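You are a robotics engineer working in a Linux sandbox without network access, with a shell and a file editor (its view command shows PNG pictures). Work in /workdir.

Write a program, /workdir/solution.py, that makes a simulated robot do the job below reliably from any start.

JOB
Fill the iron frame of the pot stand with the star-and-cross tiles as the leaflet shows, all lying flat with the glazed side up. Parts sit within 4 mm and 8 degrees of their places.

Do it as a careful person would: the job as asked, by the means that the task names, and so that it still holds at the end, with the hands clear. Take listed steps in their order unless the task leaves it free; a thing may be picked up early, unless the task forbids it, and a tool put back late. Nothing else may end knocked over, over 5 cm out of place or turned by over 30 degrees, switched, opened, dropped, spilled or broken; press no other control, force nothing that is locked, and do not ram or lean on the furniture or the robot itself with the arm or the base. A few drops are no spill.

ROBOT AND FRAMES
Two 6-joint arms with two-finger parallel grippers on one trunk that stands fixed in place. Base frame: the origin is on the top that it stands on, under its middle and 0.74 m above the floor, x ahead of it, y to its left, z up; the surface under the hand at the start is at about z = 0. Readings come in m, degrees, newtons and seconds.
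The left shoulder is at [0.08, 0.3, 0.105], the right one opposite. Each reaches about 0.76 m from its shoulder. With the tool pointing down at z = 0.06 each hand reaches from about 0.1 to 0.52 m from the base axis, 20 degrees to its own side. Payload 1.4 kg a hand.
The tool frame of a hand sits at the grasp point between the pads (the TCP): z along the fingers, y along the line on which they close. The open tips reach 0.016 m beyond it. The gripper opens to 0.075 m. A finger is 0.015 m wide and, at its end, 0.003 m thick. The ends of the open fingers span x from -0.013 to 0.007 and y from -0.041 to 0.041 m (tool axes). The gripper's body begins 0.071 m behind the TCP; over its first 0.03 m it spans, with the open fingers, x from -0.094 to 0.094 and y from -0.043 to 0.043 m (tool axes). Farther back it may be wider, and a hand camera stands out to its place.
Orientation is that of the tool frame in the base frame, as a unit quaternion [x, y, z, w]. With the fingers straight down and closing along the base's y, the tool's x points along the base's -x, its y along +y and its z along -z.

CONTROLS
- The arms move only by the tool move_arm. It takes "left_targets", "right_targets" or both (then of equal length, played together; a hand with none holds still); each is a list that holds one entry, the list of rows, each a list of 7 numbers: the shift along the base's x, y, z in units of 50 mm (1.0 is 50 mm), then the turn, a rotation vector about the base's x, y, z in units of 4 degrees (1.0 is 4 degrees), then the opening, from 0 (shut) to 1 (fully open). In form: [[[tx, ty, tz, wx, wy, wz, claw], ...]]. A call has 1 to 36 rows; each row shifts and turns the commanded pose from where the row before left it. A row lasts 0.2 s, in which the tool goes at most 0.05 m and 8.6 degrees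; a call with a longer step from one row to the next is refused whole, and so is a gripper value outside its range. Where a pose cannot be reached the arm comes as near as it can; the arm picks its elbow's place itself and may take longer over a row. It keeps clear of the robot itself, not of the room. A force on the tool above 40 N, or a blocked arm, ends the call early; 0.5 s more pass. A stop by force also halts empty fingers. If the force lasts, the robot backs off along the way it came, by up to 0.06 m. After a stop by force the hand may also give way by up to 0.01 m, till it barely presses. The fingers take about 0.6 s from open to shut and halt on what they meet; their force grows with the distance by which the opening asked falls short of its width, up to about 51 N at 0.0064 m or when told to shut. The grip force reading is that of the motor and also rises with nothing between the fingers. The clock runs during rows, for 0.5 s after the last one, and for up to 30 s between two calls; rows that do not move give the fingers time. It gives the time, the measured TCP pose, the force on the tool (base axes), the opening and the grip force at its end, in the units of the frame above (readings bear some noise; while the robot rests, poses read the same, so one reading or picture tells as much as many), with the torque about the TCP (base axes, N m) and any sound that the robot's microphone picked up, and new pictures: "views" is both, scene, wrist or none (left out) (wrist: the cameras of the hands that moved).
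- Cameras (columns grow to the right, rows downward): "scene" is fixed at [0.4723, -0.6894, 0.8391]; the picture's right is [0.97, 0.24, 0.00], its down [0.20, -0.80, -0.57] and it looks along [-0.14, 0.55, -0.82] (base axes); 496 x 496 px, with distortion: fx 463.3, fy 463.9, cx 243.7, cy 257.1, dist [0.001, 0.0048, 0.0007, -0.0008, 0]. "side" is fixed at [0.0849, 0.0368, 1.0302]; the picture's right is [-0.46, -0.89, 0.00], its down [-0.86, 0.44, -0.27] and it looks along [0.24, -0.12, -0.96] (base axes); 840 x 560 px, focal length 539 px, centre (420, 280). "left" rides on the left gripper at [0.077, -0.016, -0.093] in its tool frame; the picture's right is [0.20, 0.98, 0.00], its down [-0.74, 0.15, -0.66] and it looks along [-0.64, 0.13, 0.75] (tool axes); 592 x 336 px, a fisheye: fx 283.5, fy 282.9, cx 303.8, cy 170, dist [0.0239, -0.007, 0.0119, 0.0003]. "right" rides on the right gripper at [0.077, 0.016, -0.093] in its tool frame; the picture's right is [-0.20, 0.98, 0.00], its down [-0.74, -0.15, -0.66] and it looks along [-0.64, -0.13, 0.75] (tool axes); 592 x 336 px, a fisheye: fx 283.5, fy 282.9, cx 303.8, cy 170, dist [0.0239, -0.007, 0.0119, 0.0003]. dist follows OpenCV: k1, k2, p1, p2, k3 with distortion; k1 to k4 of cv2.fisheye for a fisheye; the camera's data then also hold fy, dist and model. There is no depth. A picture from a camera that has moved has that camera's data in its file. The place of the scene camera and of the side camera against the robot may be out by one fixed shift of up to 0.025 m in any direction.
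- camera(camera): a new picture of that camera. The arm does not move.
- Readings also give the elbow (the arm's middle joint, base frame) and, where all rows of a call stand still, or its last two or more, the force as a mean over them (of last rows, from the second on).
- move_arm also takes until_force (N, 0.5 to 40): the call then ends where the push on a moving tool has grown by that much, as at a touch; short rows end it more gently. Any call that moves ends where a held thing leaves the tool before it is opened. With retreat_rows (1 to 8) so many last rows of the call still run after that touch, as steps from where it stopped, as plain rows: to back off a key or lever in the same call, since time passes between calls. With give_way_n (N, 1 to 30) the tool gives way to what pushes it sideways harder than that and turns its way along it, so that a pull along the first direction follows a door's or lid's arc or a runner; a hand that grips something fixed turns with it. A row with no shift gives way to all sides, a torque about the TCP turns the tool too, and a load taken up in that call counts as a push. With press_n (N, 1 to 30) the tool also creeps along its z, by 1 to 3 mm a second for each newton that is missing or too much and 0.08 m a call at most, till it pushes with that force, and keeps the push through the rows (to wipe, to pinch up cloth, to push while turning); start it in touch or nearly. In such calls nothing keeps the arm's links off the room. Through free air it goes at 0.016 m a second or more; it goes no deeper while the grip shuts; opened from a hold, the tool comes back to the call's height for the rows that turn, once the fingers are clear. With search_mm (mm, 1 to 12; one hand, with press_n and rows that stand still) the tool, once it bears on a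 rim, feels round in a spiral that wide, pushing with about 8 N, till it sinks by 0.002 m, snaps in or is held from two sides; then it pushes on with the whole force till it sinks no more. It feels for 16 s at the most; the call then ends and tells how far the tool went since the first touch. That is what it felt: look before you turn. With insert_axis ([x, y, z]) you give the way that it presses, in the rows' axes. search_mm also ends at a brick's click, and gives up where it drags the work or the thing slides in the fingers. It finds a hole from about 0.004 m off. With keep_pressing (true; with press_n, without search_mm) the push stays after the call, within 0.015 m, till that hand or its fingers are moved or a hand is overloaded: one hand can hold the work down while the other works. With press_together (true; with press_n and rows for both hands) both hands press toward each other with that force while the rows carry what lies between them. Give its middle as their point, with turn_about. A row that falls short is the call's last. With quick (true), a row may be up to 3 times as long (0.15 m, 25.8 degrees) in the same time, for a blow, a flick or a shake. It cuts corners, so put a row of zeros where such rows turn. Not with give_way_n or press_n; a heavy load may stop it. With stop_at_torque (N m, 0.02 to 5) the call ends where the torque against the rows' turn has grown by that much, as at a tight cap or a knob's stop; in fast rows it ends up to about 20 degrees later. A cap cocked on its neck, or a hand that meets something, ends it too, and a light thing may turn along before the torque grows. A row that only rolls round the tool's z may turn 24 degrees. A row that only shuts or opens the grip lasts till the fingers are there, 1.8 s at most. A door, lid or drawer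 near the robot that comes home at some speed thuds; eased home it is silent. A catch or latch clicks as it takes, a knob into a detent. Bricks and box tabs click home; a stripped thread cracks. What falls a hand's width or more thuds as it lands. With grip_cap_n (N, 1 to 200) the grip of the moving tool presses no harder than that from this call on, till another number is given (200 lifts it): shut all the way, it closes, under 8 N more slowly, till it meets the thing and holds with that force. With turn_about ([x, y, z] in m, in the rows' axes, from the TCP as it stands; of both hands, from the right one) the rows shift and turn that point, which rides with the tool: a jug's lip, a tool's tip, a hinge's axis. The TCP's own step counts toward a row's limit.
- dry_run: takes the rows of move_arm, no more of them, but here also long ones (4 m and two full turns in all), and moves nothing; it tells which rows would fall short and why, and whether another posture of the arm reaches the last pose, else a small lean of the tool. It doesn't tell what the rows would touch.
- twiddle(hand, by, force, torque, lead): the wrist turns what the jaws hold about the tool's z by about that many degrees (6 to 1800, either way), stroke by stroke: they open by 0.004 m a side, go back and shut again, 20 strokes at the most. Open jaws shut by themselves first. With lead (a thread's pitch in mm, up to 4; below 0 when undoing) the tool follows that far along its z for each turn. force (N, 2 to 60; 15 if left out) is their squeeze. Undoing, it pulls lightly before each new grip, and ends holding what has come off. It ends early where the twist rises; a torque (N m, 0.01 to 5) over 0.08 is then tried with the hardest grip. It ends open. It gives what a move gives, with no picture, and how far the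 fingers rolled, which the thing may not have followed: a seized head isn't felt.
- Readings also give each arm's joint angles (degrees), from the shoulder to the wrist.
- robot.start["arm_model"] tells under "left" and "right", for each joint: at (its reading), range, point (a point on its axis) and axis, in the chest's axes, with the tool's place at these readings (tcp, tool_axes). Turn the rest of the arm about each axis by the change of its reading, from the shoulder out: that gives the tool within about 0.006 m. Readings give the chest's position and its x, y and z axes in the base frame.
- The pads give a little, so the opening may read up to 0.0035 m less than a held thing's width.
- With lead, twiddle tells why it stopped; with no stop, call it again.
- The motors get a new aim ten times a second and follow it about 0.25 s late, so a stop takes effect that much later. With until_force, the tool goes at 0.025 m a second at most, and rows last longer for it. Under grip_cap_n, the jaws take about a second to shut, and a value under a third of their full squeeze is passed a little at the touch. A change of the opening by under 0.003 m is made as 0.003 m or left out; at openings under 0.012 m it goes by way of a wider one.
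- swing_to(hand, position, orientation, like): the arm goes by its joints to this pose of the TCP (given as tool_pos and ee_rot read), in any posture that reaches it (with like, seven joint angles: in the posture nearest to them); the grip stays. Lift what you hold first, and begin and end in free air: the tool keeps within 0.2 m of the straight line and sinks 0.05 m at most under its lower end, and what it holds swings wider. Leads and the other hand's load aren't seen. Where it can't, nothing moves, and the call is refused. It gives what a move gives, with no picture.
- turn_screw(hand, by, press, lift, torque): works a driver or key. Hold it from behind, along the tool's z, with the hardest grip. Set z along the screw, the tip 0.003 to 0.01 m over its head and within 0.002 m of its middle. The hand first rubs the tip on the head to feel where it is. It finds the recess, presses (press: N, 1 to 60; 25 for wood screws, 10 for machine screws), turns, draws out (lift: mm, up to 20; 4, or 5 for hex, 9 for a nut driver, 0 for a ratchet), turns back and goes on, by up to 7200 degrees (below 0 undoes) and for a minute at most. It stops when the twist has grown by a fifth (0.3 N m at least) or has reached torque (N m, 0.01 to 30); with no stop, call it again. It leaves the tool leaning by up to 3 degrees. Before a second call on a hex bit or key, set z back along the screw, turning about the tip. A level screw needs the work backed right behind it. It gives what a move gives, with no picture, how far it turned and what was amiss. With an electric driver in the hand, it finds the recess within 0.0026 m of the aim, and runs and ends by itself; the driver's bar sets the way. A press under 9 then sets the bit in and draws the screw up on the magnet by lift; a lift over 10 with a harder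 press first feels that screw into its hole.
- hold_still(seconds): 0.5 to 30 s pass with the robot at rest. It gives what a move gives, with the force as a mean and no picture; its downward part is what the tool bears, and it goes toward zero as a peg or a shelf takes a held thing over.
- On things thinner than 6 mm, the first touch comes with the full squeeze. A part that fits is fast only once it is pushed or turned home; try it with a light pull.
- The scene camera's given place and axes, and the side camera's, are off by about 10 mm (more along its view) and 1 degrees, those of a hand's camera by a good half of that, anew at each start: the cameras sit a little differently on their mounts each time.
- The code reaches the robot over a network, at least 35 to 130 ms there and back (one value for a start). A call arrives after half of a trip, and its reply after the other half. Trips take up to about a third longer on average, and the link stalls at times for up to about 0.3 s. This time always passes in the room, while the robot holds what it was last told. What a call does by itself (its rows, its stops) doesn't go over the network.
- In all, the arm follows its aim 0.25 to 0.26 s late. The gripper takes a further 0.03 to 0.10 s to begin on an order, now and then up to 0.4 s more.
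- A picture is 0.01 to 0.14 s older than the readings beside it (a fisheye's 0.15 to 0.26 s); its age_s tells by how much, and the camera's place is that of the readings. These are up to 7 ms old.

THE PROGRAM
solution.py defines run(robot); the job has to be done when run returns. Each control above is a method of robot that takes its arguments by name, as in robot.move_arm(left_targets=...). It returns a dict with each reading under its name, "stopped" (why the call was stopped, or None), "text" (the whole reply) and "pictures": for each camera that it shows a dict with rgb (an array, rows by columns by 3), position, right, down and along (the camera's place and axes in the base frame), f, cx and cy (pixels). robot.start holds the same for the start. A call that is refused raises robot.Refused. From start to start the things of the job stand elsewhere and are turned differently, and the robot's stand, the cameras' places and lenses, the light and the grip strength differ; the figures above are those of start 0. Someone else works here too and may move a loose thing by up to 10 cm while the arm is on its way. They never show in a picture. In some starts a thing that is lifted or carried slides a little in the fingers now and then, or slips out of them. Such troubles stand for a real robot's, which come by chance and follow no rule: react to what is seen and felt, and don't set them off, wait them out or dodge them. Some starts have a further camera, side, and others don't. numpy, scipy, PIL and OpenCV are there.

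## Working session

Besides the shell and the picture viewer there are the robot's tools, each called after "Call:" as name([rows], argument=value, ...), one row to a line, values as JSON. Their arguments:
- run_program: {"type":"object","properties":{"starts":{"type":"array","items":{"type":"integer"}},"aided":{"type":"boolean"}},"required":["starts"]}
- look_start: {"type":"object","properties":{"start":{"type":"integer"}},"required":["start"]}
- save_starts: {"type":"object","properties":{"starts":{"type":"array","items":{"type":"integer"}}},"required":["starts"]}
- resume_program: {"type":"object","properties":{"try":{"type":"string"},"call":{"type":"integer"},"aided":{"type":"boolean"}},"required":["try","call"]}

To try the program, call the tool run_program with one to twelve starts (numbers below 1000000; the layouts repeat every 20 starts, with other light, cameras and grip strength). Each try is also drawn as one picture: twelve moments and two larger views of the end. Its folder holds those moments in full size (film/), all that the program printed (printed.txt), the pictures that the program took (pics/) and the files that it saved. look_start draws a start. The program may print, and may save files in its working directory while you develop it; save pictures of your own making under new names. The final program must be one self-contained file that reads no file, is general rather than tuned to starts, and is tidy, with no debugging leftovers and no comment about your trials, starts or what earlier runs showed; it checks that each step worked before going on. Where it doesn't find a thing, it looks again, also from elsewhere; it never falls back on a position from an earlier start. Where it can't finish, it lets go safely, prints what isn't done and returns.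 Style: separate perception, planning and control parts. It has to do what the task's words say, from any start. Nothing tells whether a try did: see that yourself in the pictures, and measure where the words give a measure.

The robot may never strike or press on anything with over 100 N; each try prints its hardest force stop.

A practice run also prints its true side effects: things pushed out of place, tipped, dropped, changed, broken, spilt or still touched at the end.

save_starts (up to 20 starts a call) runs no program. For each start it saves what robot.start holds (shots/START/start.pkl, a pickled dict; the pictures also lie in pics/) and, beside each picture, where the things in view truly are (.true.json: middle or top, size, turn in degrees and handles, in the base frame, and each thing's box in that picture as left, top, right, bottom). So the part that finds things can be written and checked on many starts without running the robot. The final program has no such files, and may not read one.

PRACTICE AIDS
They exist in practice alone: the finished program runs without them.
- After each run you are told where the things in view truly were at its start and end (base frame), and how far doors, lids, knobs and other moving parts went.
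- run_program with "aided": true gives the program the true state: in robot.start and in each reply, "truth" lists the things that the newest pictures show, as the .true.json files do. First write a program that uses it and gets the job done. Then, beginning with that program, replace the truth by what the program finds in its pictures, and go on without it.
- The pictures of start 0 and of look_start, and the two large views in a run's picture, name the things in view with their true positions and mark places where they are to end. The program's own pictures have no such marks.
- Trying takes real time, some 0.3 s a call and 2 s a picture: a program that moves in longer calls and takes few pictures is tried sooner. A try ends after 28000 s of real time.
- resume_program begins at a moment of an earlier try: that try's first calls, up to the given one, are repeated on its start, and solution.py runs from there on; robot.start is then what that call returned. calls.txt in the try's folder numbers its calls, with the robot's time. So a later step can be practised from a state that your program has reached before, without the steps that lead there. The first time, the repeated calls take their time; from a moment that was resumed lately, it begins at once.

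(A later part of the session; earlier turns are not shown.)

```bash
cd /workdir && cat src/4_hand.py
```

```text
# =============================================================================
# Control: one arm
# =============================================================================

ROW_SHIFT, ROW_TURN = 50 * MM, 4 * DEG      # units of move_arm's rows
FULL_OPENING = 75 * MM
EMPTY = 3 * MM              # fingers that close further than this hold nothing
FREE_AIR = 50 * MM          # with its TCP above this the hand touches nothing
JOINT_JITTER = np.radians([0.2, 0.15, 0.15, 0.08, 0.08, 0.08])
JOINT_SETS = [list(s) for n in range(7) for s in itertools.combinations(range(6), n)]


class Interrupted(Exception):
    """A move ended early: the hand met something, or lost what it held."""


class Hand:
    """An arm with its gripper and camera. Poses given to it are true poses, as seen."""

    def __init__(self, robot, side):
        self.robot, self.side = robot, side
        self.chain = Chain(robot.start['arm_model'][side], np.array(robot.start['chest position']))
        self.mount, self.calibrated = MOUNTS[side], False
        # How far the true tool is off its reading: height, and tilt about the arm's two level axes.
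        self.error = np.zeros(3)
        self.doubt = np.diag(spread(0, 0, 5, 3, 3, 0)[2:5] ** 2)
        # How far each joint stays behind its command, going down and going up.
        self.lag = np.outer((-1, 1), np.radians([0.35, 0.8, 0.8, 0.5, 0.45, 0.55]))
        # The tile held, the grip on it, and its pose in the tool frame now and when it was taken.
        self.held = self.grip = self.load = self.taken = None
        self.take(robot.start)
        self.command, self.claw = self.read, self.opening
        self.last_viewed = self.read

    def take(self, reply):
        self.reply = reply
        self.read = pose(Rotation.from_quat(reply[self.side + '_ee_rot']).as_matrix(),
                         reply[self.side + '_tool_pos'])
        self.q = self.chain.joints(self.read)
        self.opening = reply[self.side + '_gripper_width']

    def true_pose(self, T, error):
        heading = turn(2, self.chain.joints(T)[..., 0])
        tilt = heading @ Rotation.from_rotvec([error[1], error[2], 0]).as_matrix() @ np.swapaxes(heading, -1, -2)
        T = raised(T, error[0])
        T[..., :3, :3] = tilt @ T[..., :3, :3]
        return T

    def read_pose(self, T):
        """The reading that the tool has at true pose T."""
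        return self.true_pose(T, -self.error)

    @property
    def tool(self):
        return self.true_pose(self.read, self.error)

    def play(self, way, claw=None, views='none'):
        """Sends joint angles as rows of tool poses."""
        self.claw = self.claw if claw is None else min(claw, FULL_OPENING)
        rows, at = [], self.command
        for q in way:
            goal = self.chain.tool(np.clip(q, self.chain.low + 0.5 * DEG, self.chain.high - 0.5 * DEG))
            d = difference(at, goal)
            parts = int(max(norm(d[:3]) / (48 * MM), norm(d[3:]) / (8.3 * DEG))) + 1
            rows += [[*(d[:3] / ROW_SHIFT / parts), *(d[3:] / ROW_TURN / parts), self.claw / FULL_OPENING]] * parts
            at = goal
        rows = np.array(rows, float).tolist()
        for first in range(0, len(rows), 36):
            self.take(self.robot.move_arm(**{self.side + '_targets': [rows[first:first + 36]]},
                                          views=views if first + 36 >= len(rows) else 'none'))
            fell_short = any(key.startswith(self.side + ' hand out of reach') for key in self.reply)
            if self.reply['stopped'] or fell_short:
                reason = self.reply['stopped'] or 'the arm fell short'
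                self.resume()
                raise Interrupted(reason)
        self.command = at
        if self.held and self.opening < EMPTY:
            raise Interrupted('the fingers are empty')

    def resume(self):
        """After a move that ended early, commands the very pose that the arm is in."""
        self.command = self.read
        try:
            self.take(self.robot.swing_to(
                hand=self.side, position=self.reply[self.side + '_tool_pos'],
                orientation=self.reply[self.side + '_ee_rot'], like=self.reply[self.side + '_joint angles']))
        except self.robot.Refused:
            pass

    def wait(self, rows, claw=None, views='none'):
        self.play([self.chain.joints(self.command)] * rows, claw, views)

    def travel(self, *poses, claw=None, step=22 * MM):
        """Goes through poses in free air, commanding ahead of each joint by its lag."""
        way, at = [], self.q
        lead = self.chain.joints(self.command) - at
        for T in poses:
            goal = np.clip(self.chain.joints(self.read_pose(T)), self.chain.low, self.chain.high)
            for q in self.chain.path(at, goal, step, 6.5 * DEG):
                lead = np.clip(lead + 4 * (q - at), *self.lag)
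                way.append(q + lead)
                at = q
        before = self.q
        self.play(way + way[-1:], claw)
        if self.read[2, 3] < FREE_AIR:
            return
        if np.abs(self.q - at).max() > 3 * DEG:
            self.resume()
            raise Interrupted('the arm did not get where it was sent')
        for sense in (0, 1):
            pulled = (lead == self.lag[sense]) & (np.abs(self.q - before) > DEG)
            found = np.clip(way[-1] - self.q - self.lag[sense], -0.6 * DEG, 0.6 * DEG)
            self.lag[sense] += 0.3 * pulled * found

    def miss(self, T):
        """How far the work's point (the held tile's foot, or the fingertips) is from tool pose T."""
        work = level(z=TIP)
        if self.held:
            work = self.load @ level(*self.held.shape.middle[:2], -THICKNESS)
        return difference(self.tool @ work, T @ work), work

    def nudge(self, T, tolerance):
        """One correction toward T, by those joints whose move gains more than their jitter loses."""
        miss, work = self.miss(T)
        here = self.chain.tool(self.q) @ work
        _, J = jacobian(lambda d: difference(here, self.chain.tool(self.q + d) @ work), 6)
        J, miss = J / tolerance[:, None], miss / tolerance
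        options = []
        for joints in JOINT_SETS:
            d = np.zeros(6)
            d[joints] = np.linalg.lstsq(J[:, joints], miss, rcond=None)[0]
            options.append((norm(miss - J @ d) ** 2 + ((J * JOINT_JITTER)[:, joints] ** 2).sum(), tuple(d)))
        d = np.array(min(options)[1])
        lead = self.chain.joints(self.command) - self.q
        spare = 0.12 * DEG
        lead = np.where(d > 0, np.clip(lead, self.lag[1] - spare, self.lag[1] + DEG), lead)
        lead = np.where(d < 0, np.clip(lead, self.lag[0] - DEG, self.lag[0] + spare), lead)
        aim = self.q + d + lead
        while norm(difference(self.read, self.chain.tool(aim))[3:]) > 3.4 * DEG:
            aim = self.q + 0.9 * (aim - self.q)
        self.play([aim] * 2)

    def settle(self, T, tolerance, tries=6):
        """Corrects until the readings are within tolerance of T. Returns whether they got there."""
        for _ in range(tries):
            if np.all(np.abs(self.miss(T)[0]) < tolerance):
                return True
            self.nudge(T, tolerance)
        return bool(np.all(np.abs(self.miss(T)[0]) < tolerance))

    def relax(self):
        """Takes the strain off the joints by commanding where they are."""
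        self.play([np.clip(self.chain.joints(self.command), *(self.q + 0.6 * self.lag))])

    def view(self):
        """A fresh picture from this hand's camera."""
        self.wait(1, views='wrist')
        d = difference(self.last_viewed, self.read)
        way = min(1.0, 0.15 + norm(d[:3]) / 0.15 + norm(d[3:]) / 1.5)
        self.doubt = self.doubt + np.diag((way * spread(0, 0, 2.5, 0.8, 0.8, 0)[2:5]) ** 2)
        self.last_viewed = self.read
        view = View(self.reply['pictures'][self.side], self.tool @ self.mount)
        view.hide_fingers(self.tool, self.opening)
        return view
```

```bash
cd /workdir && cat src/2_scene.py
```

```text
def likeness(sort, colours):
    """Correlation of fitted colours of ground, petal and eye with those of a sort of tile."""
    a, b = (c - c.mean(0) for c in (np.array(SORTS[sort][1], float), colours[:3]))
    return (a * b).sum() / (norm(a) * max(norm(b), 0.2 * norm(a)))


def painted_like(sort, colours):
    hues = [c[:2].mean(0) - c[:2].mean() for c in (np.array(SORTS[sort][1], float), colours)]
    return likeness(sort, colours) > 0.75 and hues[0] @ hues[1] > 0.5 * norm(hues[0]) * norm(hues[1])


def mistaken(view, sort, sighting):
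    """Whether a sighting is of another sort that fits the same pattern: the other star, or half the cross."""
    if SORTS[sort][0] == 'edge':
        rest = fit_tile(view, shape_of(sort), sighting.T @ level(yaw=np.pi), spread(*[1] * 6), (0.9 * MM, 0))
        return rest is not None and rest.quality > 0.73
    return SORTS[sort][0] == 'star' and likeness(sort, sighting.colours) < 0


def overlap(sort_a, A, sort_b, B):
    """The share of tile a's face that lies over tile b's."""
    points = apply(inv(B) @ A, shape_of(sort_a).face)
    return (depth_in(shape_of(sort_b).outline, points[:, :2]) > 0).mean()


def gap_between(a, A, b, B):
    """The least distance between two shapes' outlines; negative where they overlap."""
    return -max(depth_in(b.outline, apply(inv(B) @ A, a.border)[:, :2]).max(),
                depth_in(a.outline, apply(inv(A) @ B, b.border)[:, :2]).max())


def track_tile(view, sort, expected, radius, sigma, least_quality=0.72):
    """Finds a tile again near its expected pose."""
    shape = shape_of(sort)
    start = expected
    if radius:
        plan = Plan(view, expected @ level(*shape.middle), shape.radius + radius + 5 * MM, MM)
        start = plan.peaks(sort, np.radians([-12, -6, 0, 6, 12]), 1, 0.4, radius)[0][1]
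    found = fit_tile(view, shape, start, sigma)
    return found if found and found.quality > least_quality else None


def track_laid(view, sort, expected, search):
    """Finds a tile among its neighbours, which blur its borders: close to its pose a poor fit will do."""
    shape, sigma = shape_of(sort), spread(4, 4, 6, 4, 4, 5)
    found = track_tile(view, sort, expected, 0, sigma, 0.55)
    if found and found.quality < 0.72 and not lies_at(shape, inv(expected) @ found.T, np.eye(4), 1.5):
        found = None
    if search and not (found and found.quality > 0.8):
        other = track_tile(view, sort, expected, 12 * MM, sigma)
        found = max(filter(None, (found, other)), key=lambda sighting: sighting.quality, default=None)
    return found if found and likeness(sort, found.colours) > 0.2 else None


def yaws_of(shape):
    return np.arange(0, 360 / SYMMETRY[shape.name], 7.5 if shape.name == 'star' else 15) * DEG


def confirm_tile(view, sort, T):
    """The sighting of a tile near a rough pose, if the picture clearly shows one there."""
    found = fit_tile(view, shape_of(sort), T, spread(10, 10, 15, 8, 8, 8))
    if not (found and found.quality > 0.85 and found.seen > 0.7 and painted_like(sort, found.colours)):
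        return None
    if SORTS[sort][0] == 'edge' and view.shows(found.T @ level(yaw=np.pi), shape_of(sort).face).mean() < 0.4:
        return None
    return None if mistaken(view, sort, found) else found


def ground_plan(view):
    centre = view.camera[:3, 3] + 0.1 * view.camera[:3, 2]
    return Plan(view, level(*centre[:2], LAID_TOP), 0.24, 1.5 * MM)


def detect_tiles(view):
    """All tiles that lie about level and show their glazed face, as (sort, sighting)."""
    plan, found = ground_plan(view), []
    for sort in reversed(SORTS):
        shape = shape_of(sort)
        for score, T in plan.peaks(sort, yaws_of(shape), 7):
            likely = score > (0.35 if shape.name == 'star' else 0.6)
            if likely and not any(overlap(sort, T, s, f.T) > 0.6 for s, f in found):
                sighting = confirm_tile(view, sort, T)
                if sighting:
                    found.append((sort, sighting))
    return found


def detect_leaning(view, sort, known):
    """Tiles of a sort that lie askew or on top of others, apart from the known (sort, pose)."""
    shape, found = shape_of(sort), []
    slopes = [np.eye(3)] + [turn(2, heading) @ turn(0, tilt * DEG) for tilt, count in ((20, 6), (38, 10))
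                            for heading in np.arange(count) * 2 * np.pi / count]
    peaks = [T for _, T in ground_plan(view).peaks(sort, yaws_of(shape), 14, hue_weight=1.0)]
    for T in [T for T in peaks if not any(overlap(sort, T, s, B) > 0.7 for s, B in known)][:3]:
        ray = apply(T, shape.middle) - view.camera[:3, 3]
        middle = apply(T, shape.middle) + ray * 8 * MM / ray[2]
        guesses = [Plan(view, pose(R, middle), shape.radius + 25 * MM, 1.5 * MM)
                   .peaks(sort, yaws_of(shape), 1, radius=20 * MM)[0] for R in slopes]
        sightings = (confirm_tile(view, sort, T) for _, T in sorted(guesses, key=lambda g: -g[0])[:3])
        found += [(sort, sighting) for sighting in itertools.islice(filter(None, sightings), 1)]
    return found


def wall_edges(eye, count, trim):
    """The wall's borders as seen from an eye (or an array of them), in the frame's own axes.

    Returns points indexed by side, edge (toward the table, toward the floor) and number,
    and the directions that lead off the wall.
    """
    sides = turn(2, np.arange(4) * np.pi / 2)[:, None, None]
    outward, along = sides[..., 0], sides[..., 1]
    half, near, far = np.array([[FRAME_OUTER, FRAME_INNER], [OUTER_FOOT, INNER_FOOT],
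                                [FRAME_RIM, INNER_FOOT]])[..., None, None]
    outside = (outward * eye[..., None, None, None, :]).sum(-1, keepdims=True) > half
    line = half * outward + np.linspace(-1, 1, count)[:, None] * (half - trim) * along
    return line + np.where(outside, near, far) * (0, 0, 1), outward * np.array([1, -1])[:, None, None]


def unhidden(eye, points, laid):
    """Which points of the wall's borders show clear of the laid tiles and of the wall itself."""
    heights = np.array([FRAME_RIM, FRAME_FLOOR, 12 * MM, LAID_TOP + MM]).reshape(-1, 1, 1, 1, 1)
    sight_line = points + (eye - points) * (heights - points[..., 2:]) / (eye[2] - points[..., 2:])
    bare = (np.abs(sight_line[0, ..., :2]).max(-1) < FRAME_INNER - 0.5 * MM) | [[True], [False]]
    for tile in laid:
        bare &= depth_in(tile.shape.outline, apply(inv(tile.T), sight_line)[..., :2]).max(0) < -2.5 * MM
    return bare


def wall_steps(view, points, off, gap):
    """How clearly the wall ends at each point (0 to 1), and whether that is in sight.

    The wall is black, or grey in glare. The table is brighter and warmer, the frame's floor a little brighter.
    """
    on, beside = (view.pixels(np.eye(4), points + side * gap * off).reshape(len(points), -1, 2) for side in (-1, 1))
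    brighter, warmer = (np.clip((sample(image, beside) - sample(image, on)).reshape(points.shape[:-1])
                                / max(10, 0.55 * np.percentile(image[::8, ::8], 85)), -0.3, 1)
                        for image in (view.grey, view.warmth))
    step = np.clip(np.array([[0.45], [3]]) * brighter + np.array([[0.55], [0]]) * warmer, 0, 1)
    return step, (sample(view.clear, on) * sample(view.clear, beside)).reshape(step.shape)


def side_candidates(view, points, off, bare):
    """For each of the frame's sides its best two lines, as (score, offsets from the expected one)."""
    shifts = np.arange(-36, 37)
    step, sight = wall_steps(view, points + shifts.reshape(-1, 1, 1, 1, 1) * MM * off[:, :1], off, 1.5 * MM)
    weight = sight * np.where(bare, [[1], [0.7]], [[0.3], [0]])
    evidence, sight = ((step - 0.25) * weight).sum(2), sight.sum(2)
    count = points.shape[2]
    lines = grid(np.arange(-26, 27), np.arange(-9, 10)).reshape(-1, 2) @ [np.ones(count), np.linspace(-1, 1, count)]
    cells = np.round(lines).astype(int) - shifts[0], slice(None), np.arange(count)
    candidates = []
    for side, score in enumerate(evidence[cells].sum(1).T - 0.08 * np.abs(lines).mean(1)):
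        best = score.argmax()
        weights = sight[cells[0][best], side, cells[2]] + 1e-3
        other = np.where(np.abs(lines - lines[best]) @ weights > 4 * weights.sum(), score, -np.inf).argmax()
        found = [(score[k], lines[k] * MM) for k in (best, other) if score[k] > max(1.5, 0.25 * score[best])]
        candidates.append(found + [(0, np.full(count, np.nan))])
    return candidates


def fit_frame(view, T, laid, points, off, bare, offsets):
    """Fits the frame's pose to one line for each side, then to the edges close by."""
    def ahead(at, normals):
        return at + MM * normals[..., [1, 0, 2]] * (1, -1, 0)

    start, sigma = T, spread(12, 12, 4, 2, 2, 4)
    found = apply(T, points + np.nan_to_num(offsets)[:, None, :, None] * off[:, :1])
    used = bare & np.isfinite(offsets)[:, None] & view.shows(np.eye(4), found)
    if used.sum() < 25:
        return None
    hits, normals = edge_normals(view, np.eye(4), found[used], ahead(found, off @ T[:3, :3].T)[used])
    T = fit_edges(view, T, T, sigma, points[used], hits, normals, 24)[0]
    eye = (inv(T) @ view.camera)[:3, 3]
    points, off = wall_edges(eye, points.shape[2], 4 * MM)
    bare = unhidden(eye, points, laid) & view.shows(T, points)
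    # Beside a tray the wall merges with the tray's shadow, so its outer edge counts only against the table.
    beside = view.pixels(T, points[:, 0] + 4 * MM * off[:, 0])
    used = bare.copy()
    used[:, 0] &= sample(view.warmth, beside) > 0.06 * (sample(view.grey, beside) + 10)
    if used.sum() < 25:
        return None
    T, information, matched, missed, _ = fit_dark_border(
        view, 0.7 * view.grey + view.warmth, T, sigma, points[used], ahead(points, off)[used], (5, 3, 2, 2))
    surprise = norm(untwist(inv(start) @ T)[2:5] / sigma[2:5]) ** 2
    quality = (matched.sum() - missed.sum() - 2 * surprise) / (used.sum() + 0.4 * (bare & ~used).sum())
    return Sighting(T, information, quality, matched.sum() / bare[:, 0].size)


def track_frame(view, expected, laid=()):
    """Finds the frame's sides near where they are expected, and the pose that explains them best."""
    T = levelled(expected, 0)
    eye = (inv(T) @ view.camera)[:3, 3]
    points, off = wall_edges(eye, 40, 4 * MM)
    bare = unhidden(eye, points, laid)
    choices = itertools.product(*side_candidates(view, apply(T, points), off @ T[:3, :3].T, bare))
    fits = []
    for lines in sorted(choices, key=lambda lines: -sum(score for score, _ in lines))[:8]:
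        found = fit_frame(view, T, laid, points, off, bare, np.array([line for _, line in lines]))
        if found and found.quality > 0.45 and found.seen > 0.18:
            fits.append(found)
            if found.quality > 0.85:
                break
    return max(fits, key=lambda found: found.quality * (1 + found.seen), default=None)


def beyond_doubt(frame):
    """Two parallel sides also fit a frame that has slid along them, and other things too."""
    return frame is not None and frame.quality * frame.seen > 0.42


def detect_frame(view, facing, laid):
    """Searches the whole view for the frame; of its four like turns, takes the one nearest `facing`."""
    centre = view.camera[:3, 3] + 0.15 * view.camera[:3, 2]
    shifts = at_height(grid(*[np.arange(-20, 21) * 8 * MM] * 2).reshape(-1, 2) + centre[:2])
    best = []
    for yaw in np.arange(-45, 45, 7.5) * DEG:
        R = turn(2, yaw)
        points, off = wall_edges((view.camera[:3, 3] - shifts) @ R, 10, 12 * MM)
        step, sight = wall_steps(view, points @ R.T + shifts[:, None, None, None], off @ R.T, 7 * MM)
        scores = ((step - 0.3) * sight)[:, :, 0].mean((1, 2))
        best.append((scores.max(), *shifts[scores.argmax(), :2], yaw))
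    for _, x, y, yaw in sorted(best, reverse=True)[:2]:
        found = track_frame(view, level(x, y, 0, facing + wrap(yaw - facing, np.pi / 2)), laid)
        if beyond_doubt(found) and abs(found.T[2, 3]) < 25 * MM and tilt_of(found.T) < 12 * DEG:
            return found
    return None


# =============================================================================
# Perception: where everything is
# =============================================================================

SURE, JOSTLED, TOUCHED = 0.6 * MM, 1.5 * MM, 4 * MM


def scatter(sighting, view, radius):
    """Covariance of a sighting: its picture's noise, and what the thing's model may be off."""
    C = inv(sighting.information + np.eye(6)) + np.diag(np.r_[[0.12 * MM] * 3, [0.3 * MM / radius] * 3] ** 2)
    ray = (inv(sighting.T) @ view.camera)[:3, 3]
    C[:3, :3] += np.outer(ray, ray) * (0.2 * MM / radius / max(sighting.seen, 0.5) ** 1.5) ** 2
    return C


class Tile:
    """A tile lying about (T in the base frame) or laid at a place (T in the iron frame's own)."""

    def __init__(self, sort, T, on_tray):
        self.sort, self.shape, self.T = sort, shape_of(sort), T
        self.on_tray = on_tray
        self.place = None
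        self.flat = True
        self.doubt = SURE       # how far a laid tile may be from T
        self.corrections = 0


def misplacement(shape, T, place):
    """How a tile lies against a place: the shift of its middle and its turn."""
    shift = apply(T, shape.middle) - apply(place, shape.middle)
    return shift, wrap(yaw_of(T) - yaw_of(place), 2 * np.pi / SYMMETRY[shape.name])


def lies_at(shape, T, place, slack=1.0):
    shift, angle = misplacement(shape, T, place)
    return norm(shift) < slack * 2.8 * MM and max(abs(angle), tilt_of(T)) < slack * 4.5 * DEG


class Scene:
    """The poses of the frame and the tiles, as last seen from a hand."""

    def __init__(self):
        self.frame = None
        self.frame_seen_by = {}
        self.tiles = []
        self.failed_grasps = []
        self.far_side = 0.0

    def change_hands(self, old, new):
        """The two arms disagree by a centimetre or two, so each keeps its own pose of the frame."""
        if self.frame is not None:
            self.frame_seen_by[old] = self.frame
            own = self.frame_seen_by.get(new, self.frame)
            if np.all(np.abs(difference(own, self.frame)) < spread(30, 30, 1, 1, 1, 7)):
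                self.frame = own

    def pose_of(self, tile):
        return tile.T if tile.place is None else self.frame @ tile.T

    def middle_of(self, tile):
        return apply(self.pose_of(tile), tile.shape.middle)

    def laid(self):
        return [tile for tile in self.tiles if tile.place is not None]

    def loose(self, sort=None):
        return [tile for tile in self.tiles if tile.place is None and sort in (None, tile.sort)]

    def open_places(self, sort):
        return [place for place in LEAFLET[sort] if not any(tile.place is place for tile in self.tiles)]

    def lacks(self, sort):
        return len(self.loose(sort)) < len(self.open_places(sort))

    def around(self, shape, T):
        """The laid tiles next to a shape at pose T in the frame, with their gaps to it, nearest first."""
        gaps = [(gap_between(shape, T, tile.shape, tile.T), tile) for tile in self.laid()]
        return sorted((pair for pair in gaps if pair[0] < 6 * MM), key=lambda pair: pair[0])

    def disturb(self, shape, T):
        for _, tile in self.around(shape, T):
            tile.doubt = max(tile.doubt, TOUCHED if tile.T is T else JOSTLED)

    def over_frame(self, tile):
        local = apply(inv(self.frame) @ self.pose_of(tile), at_height(tile.shape.outline))
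        return np.abs(local[:, :2]).max(1).min() < FRAME_OUTER

    def track_held(self, hand, view):
        """Measures how the held tile sits between the fingers, and hides it in the view."""
        tile, grip = hand.held, hand.grip
        sigma = spread(1.5, 0.4, 1.2, 0.8, 1.5, 0.8)[[1, 0, 2, 4, 3, 5] if grip.crosswise else slice(None)]
        expected = grip.squared(hand.taken)
        found = track_tile(view, tile.sort, hand.tool @ expected, 0, sigma)
        if not found or np.any(np.abs(untwist(inv(hand.tool @ expected) @ found.T)) > spread(4, 4, 4, 4, 4, 4)):
            found, sigma = self.track_slipped(hand, view, sigma), None
        if found and sigma is None:
            hand.load = hand.taken = inv(hand.tool) @ found.T
        elif found:
            doubt, miss = np.diag(sigma ** 2), untwist(inv(hand.tool @ expected) @ found.T)
            hand.load = expected @ twist(doubt @ inv(doubt + scatter(found, view, tile.shape.radius)) @ miss)
        view.hide(hand.tool @ hand.load, tile.shape.solid)
        return found

    @staticmethod
    def track_slipped(hand, view, sigma):
        """Looks for a held tile that has slid along the fingers or swung about their tips."""
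        sort, grip, sightings = hand.held.sort, hand.grip, []
        sigma = np.where(sigma > spread(*[1] * 6), 4 * sigma, sigma)
        for swing, radius in ((0, 0), (0, 20 * MM), (-15, 15 * MM), (15, 15 * MM), (-32, 15 * MM), (32, 15 * MM)):
            pivot = level(z=TIP) @ pose(turn(1, swing * DEG)) @ level(z=-TIP)
            found = track_tile(view, sort, hand.tool @ pivot @ grip.squared(hand.taken), radius, sigma, 0.78)
            if found and painted_like(sort, found.colours) and grip.holds(inv(hand.tool) @ found.T):
                sightings.append(found)
                if found.quality > 0.85:
                    break
        return max(sightings, key=lambda found: found.quality, default=None)

    def nearest(self, hand, tiles, focus, count):
        def distance(tile):
            return -1 if tile is focus else norm(self.middle_of(tile)[:2] - hand.tool[:2, 3])

        return [tile for tile in sorted(tiles, key=distance) if distance(tile) < 0.15][:count]

    def sight_work(self, view, tiles, focus):
        """Sightings of the frame and of tiles laid in it.

        Where tiles are missed, the frame may be elsewhere than its border suggests: the pose wins
        that more sightings agree with.
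        """
        def sightings(frame, border):
            found = {tile: track_laid(view, tile.sort, frame @ tile.T, tile is focus or tile.doubt > SURE)
                     for tile in tiles if view.shows(frame @ tile.T, tile.shape.face).mean() > 0.3}
            if any(found.values()) or beyond_doubt(border):
                found['frame'] = border
            return {thing: sighting for thing, sighting in found.items() if sighting}

        border = track_frame(view, self.frame, self.laid())
        frame = border.T if border else self.frame
        seen = sightings(frame, border)
        shares = {tile: view.shows(frame @ tile.T, tile.shape.face).mean() for tile in tiles}
        plain = sorted((tile for tile in tiles if shares[tile] > 0.5), key=lambda t: -shares[t] * t.shape.radius)
        if sum(tile in seen and lies_at(tile.shape, seen[tile].T, frame @ tile.T, 2) for tile in plain) > len(plain) / 2:
            return seen
        for tile in plain[:4]:
            found = track_tile(view, tile.sort, frame @ tile.T, 28 * MM, spread(4, 4, 6, 4, 4, 5), 0.85)
            if found and tile.flat and painted_like(tile.sort, found.colours):
                other = levelled(found.T @ inv(tile.T), found.T[2, 3] - LAID_TOP)
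                border = track_frame(view, other, self.laid())
                agrees = border and norm(apply(border.T, tile.T[:3, 3]) - found.T[:3, 3]) < 3 * MM + tile.doubt
                rival = sightings(border.T, border) if agrees else sightings(other, None)
                if len(rival) > len(seen):
                    return rival
        return seen

    def observe(self, hand, focus=None, most_laid=9):
        """Takes a picture and updates what it shows. Returns the things that were recognised."""
        view = hand.view()
        held = self.track_held(hand, view) if hand.held else None
        seen = {}
        if self.frame is not None and norm(self.frame[:3, 3] - view.camera[:3, 3]) < 0.3:
            seen = self.sight_work(view, self.nearest(hand, self.laid(), focus, most_laid), focus)
        for tile in self.nearest(hand, self.loose(), focus, 3):
            if view.shows(tile.T, tile.shape.face).mean() > 0.3:
                found = track_tile(view, tile.sort, tile.T, 22 * MM, spread(4, 4, 6, 4, 4, 5),
                                   0.72 if tile is focus else 0.85)
                if found and not mistaken(view, tile.sort, found):
                    seen[tile] = found
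        self.fuse(hand, view, seen, focus)
        if held:
            seen[hand.held] = held
        return seen

    def belief(self, thing, frame):
        """Where a thing is taken to be before a picture, and how surely."""
        if thing == 'frame':
            return frame, np.zeros(6)
        if thing.place is not None:
            doubt = thing.doubt / MM
            return frame @ levelled(thing.T, LAID_TOP), spread(doubt, doubt, 0.1, 0.1, 0.1, 1.3 * doubt)
        if not thing.flat:
            return thing.T, spread(10, 10, 10, 20, 20, 10)
        if thing.on_tray:
            return levelled(thing.T, TRAY_FLOOR + THICKNESS), spread(15, 15, 0.1, 0.1, 0.1, 10)
        return levelled(thing.T, thing.T[2, 3]), spread(15, 15, 3, 0.1, 0.1, 10)

    def fuse(self, hand, view, seen, focus=None):
        """Finds the hand's true height and tilt from things that lie flat, then updates them."""
        if not seen:
            return
        old_tool, things = hand.tool, list(seen)
        start = levelled(seen['frame'].T, 0) if 'frame' in seen else self.frame
        noise = [scatter(seen[t], view, FRAME_OUTER if t == 'frame' else t.shape.radius) for t in things]
        doubt = [np.diag(self.belief(t, np.eye(4))[1] ** 2) for t in things]
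        stiffness = [inv(a + b) for a, b in zip(noise, doubt)]

        def state(x):
            frame = start @ level(x[3], x[4], 0, x[5]) if start is not None else None
            return hand.true_pose(hand.read, hand.error + x[:3]) @ inv(old_tool), frame

        def misses(x):
            shift, frame = state(x)
            return np.array([untwist(inv(self.belief(t, frame)[0]) @ shift @ seen[t].T) for t in things])

        prior = np.diag(np.r_[np.zeros(3), spread(8, 8, 1, 1, 1, 4)[[0, 1, 5]] ** -2])
        prior[:3, :3] = inv(hand.doubt)
        x = np.zeros(6)
        for sweep in range(6):
            miss, J = jacobian(lambda d: misses(x + d), 6)
            surprise = np.array([m @ S @ m for m, S in zip(miss, stiffness)])
            weight = 1 / (1 + (surprise / (30 * 4 ** max(0, 3 - sweep))) ** 2)
            H = prior + sum(w * j.T @ S @ j for w, j, S in zip(weight, J, stiffness))
            pull = prior @ x + sum(w * j.T @ S @ m for w, j, S, m in zip(weight, J, stiffness, miss))
            x -= np.linalg.solve(H, pull)
        shift, frame = state(x)
        for thing, miss, N, D in zip(things, misses(x), noise, doubt):
            if thing == 'frame':
                continue
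            leeway = spread(0, 0, 1, 1.5, 1.5, 0) if thing.place is None else spread(0, 0, 0.5, 0.7, 0.7, 0)
            expected = self.belief(thing, frame)[0]
            if miss[2:5] @ inv((np.diag(leeway ** 2) + N + D)[2:5, 2:5]) @ miss[2:5] < 14:
                T = expected @ twist(D @ inv(N + D) @ miss)
                thing.flat = thing.flat or thing.place is not None
            elif seen[thing].quality > (0.72 if thing is focus else 0.88 if seen[thing].seen > 0.7 else 1):
                T = expected @ twist(miss)
                thing.flat = thing.on_tray = False
            else:
                continue
            thing.T = T if thing.place is None else inv(frame) @ T
            thing.doubt = max(SURE, np.sqrt((D - D @ inv(N + D) @ D)[:2, :2].trace() / 2))
        self.frame = frame
        if 'frame' in seen:
            reach = FRAME_OUTER * np.abs(frame[0, :2]).sum()
            self.far_side = self.far_side or frame[0, 3] + reach
        hand.error, hand.doubt = hand.error + x[:3], inv(H)[:3, :3]
        view.camera = shift @ view.camera

    def discover(self, hand, on_trays=False, wanted=None):
        """Takes a picture and searches all of it for the frame and for tiles not known yet."""
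        view = hand.view()
        if hand.held:
            self.track_held(hand, view)
        for _ in range(2 if hand.doubt[1, 1] > (1.5 * DEG) ** 2 else 1):
            seen = {}
            found = detect_frame(view, 0 if self.frame is None else yaw_of(self.frame), self.laid())
            if found:
                seen['frame'], self.frame = found, levelled(found.T, 0)
            self.register(detect_tiles(view), on_trays, seen)
            self.fuse(hand, view, seen)
        if wanted and 'frame' in seen:
            for place in self.open_places(wanted):
                found = track_laid(view, wanted, self.frame @ place, False)
                if found and found.seen > 0.7 and found.quality > 0.65 and painted_like(wanted, found.colours):
                    self.register([(wanted, found)], False, seen)
        if wanted and self.lacks(wanted):
            known = [(tile.sort, self.pose_of(tile)) for tile in self.tiles if tile.sort == wanted]
            self.register(detect_leaning(view, wanted, known), False, seen)
        if 'frame' in seen:
            self.adopt()
        return seen

    def register(self, detections, on_trays, seen):
        """Matches detections with the known tiles, and adds those that are new."""
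        for sort, sighting in detections:
            T, shape = sighting.T, shape_of(sort)
            middle = apply(T, shape.middle)
            if abs(middle[2] - LAID_TOP - 5 * MM) > 30 * MM or tilt_of(T) > 50 * DEG:
                continue
            alike = [t for t in self.tiles if t.sort == sort and norm(self.middle_of(t) - middle)
                     < (12 * MM if t in seen or (t.place is not None and 'frame' in seen) else 35 * MM)]
            tile = min(alike, key=lambda t: norm(self.middle_of(t) - middle), default=None)
            if tile is None:
                tile = Tile(sort, T, on_trays)
                tile.flat = on_trays or tilt_of(T) < 6 * DEG
                self.tiles.append(tile)
            if tile.place is None and tile not in seen:
                tile.T, seen[tile] = T, sighting

    def adopt(self):
        """Counts loose tiles as laid where they lie at a place of their sort."""
        for tile in self.loose():
            local = inv(self.frame) @ tile.T
            for place in LEAFLET[tile.sort]:
                taken = not any(place is p for p in self.open_places(tile.sort))
                if taken and lies_at(tile.shape, local, place, 4):
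                    self.tiles.remove(tile)
                elif lies_at(tile.shape, local, place, 2):
                    tile.place, tile.T, tile.doubt = place, local, TOUCHED

    def free_spots(self, view, radius):
        """Places in the view where the ground is plain and bare within a radius."""
        centre = view.camera[:3, 3] + 0.12 * view.camera[:3, 2]
        steps = np.arange(-100, 101) * 2 * MM
        points = at_height(grid(steps, steps) + centre[:2], TRAY_FLOOR / 2)
        pixels = view.pixels(np.eye(4), points)
        shade = np.log(blur(sample(view.rgb, pixels), 1.0) + 20)
        slope = np.hypot(*np.gradient(shade, axis=(0, 1))).max(-1)
        bare = (slope < 0.03) & (sample(view.clear, pixels) > 0.99)
        bare &= np.abs(apply(inv(self.frame), points)[..., :2]).max(-1) > FRAME_OUTER + 15 * MM
        for tile in self.loose():
            bare &= norm(points[..., :2] - apply(tile.T, tile.shape.middle)[:2], axis=-1) > tile.shape.radius
        room = cv2.distanceTransform(np.pad(bare, 1).astype(np.uint8), cv2.DIST_L2, 5)[1:-1, 1:-1] * 2 * MM
        points, room = points[::5, ::5], room[::5, ::5]
        return points[room > radius][:, :2], room[room > radius] - radius
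```

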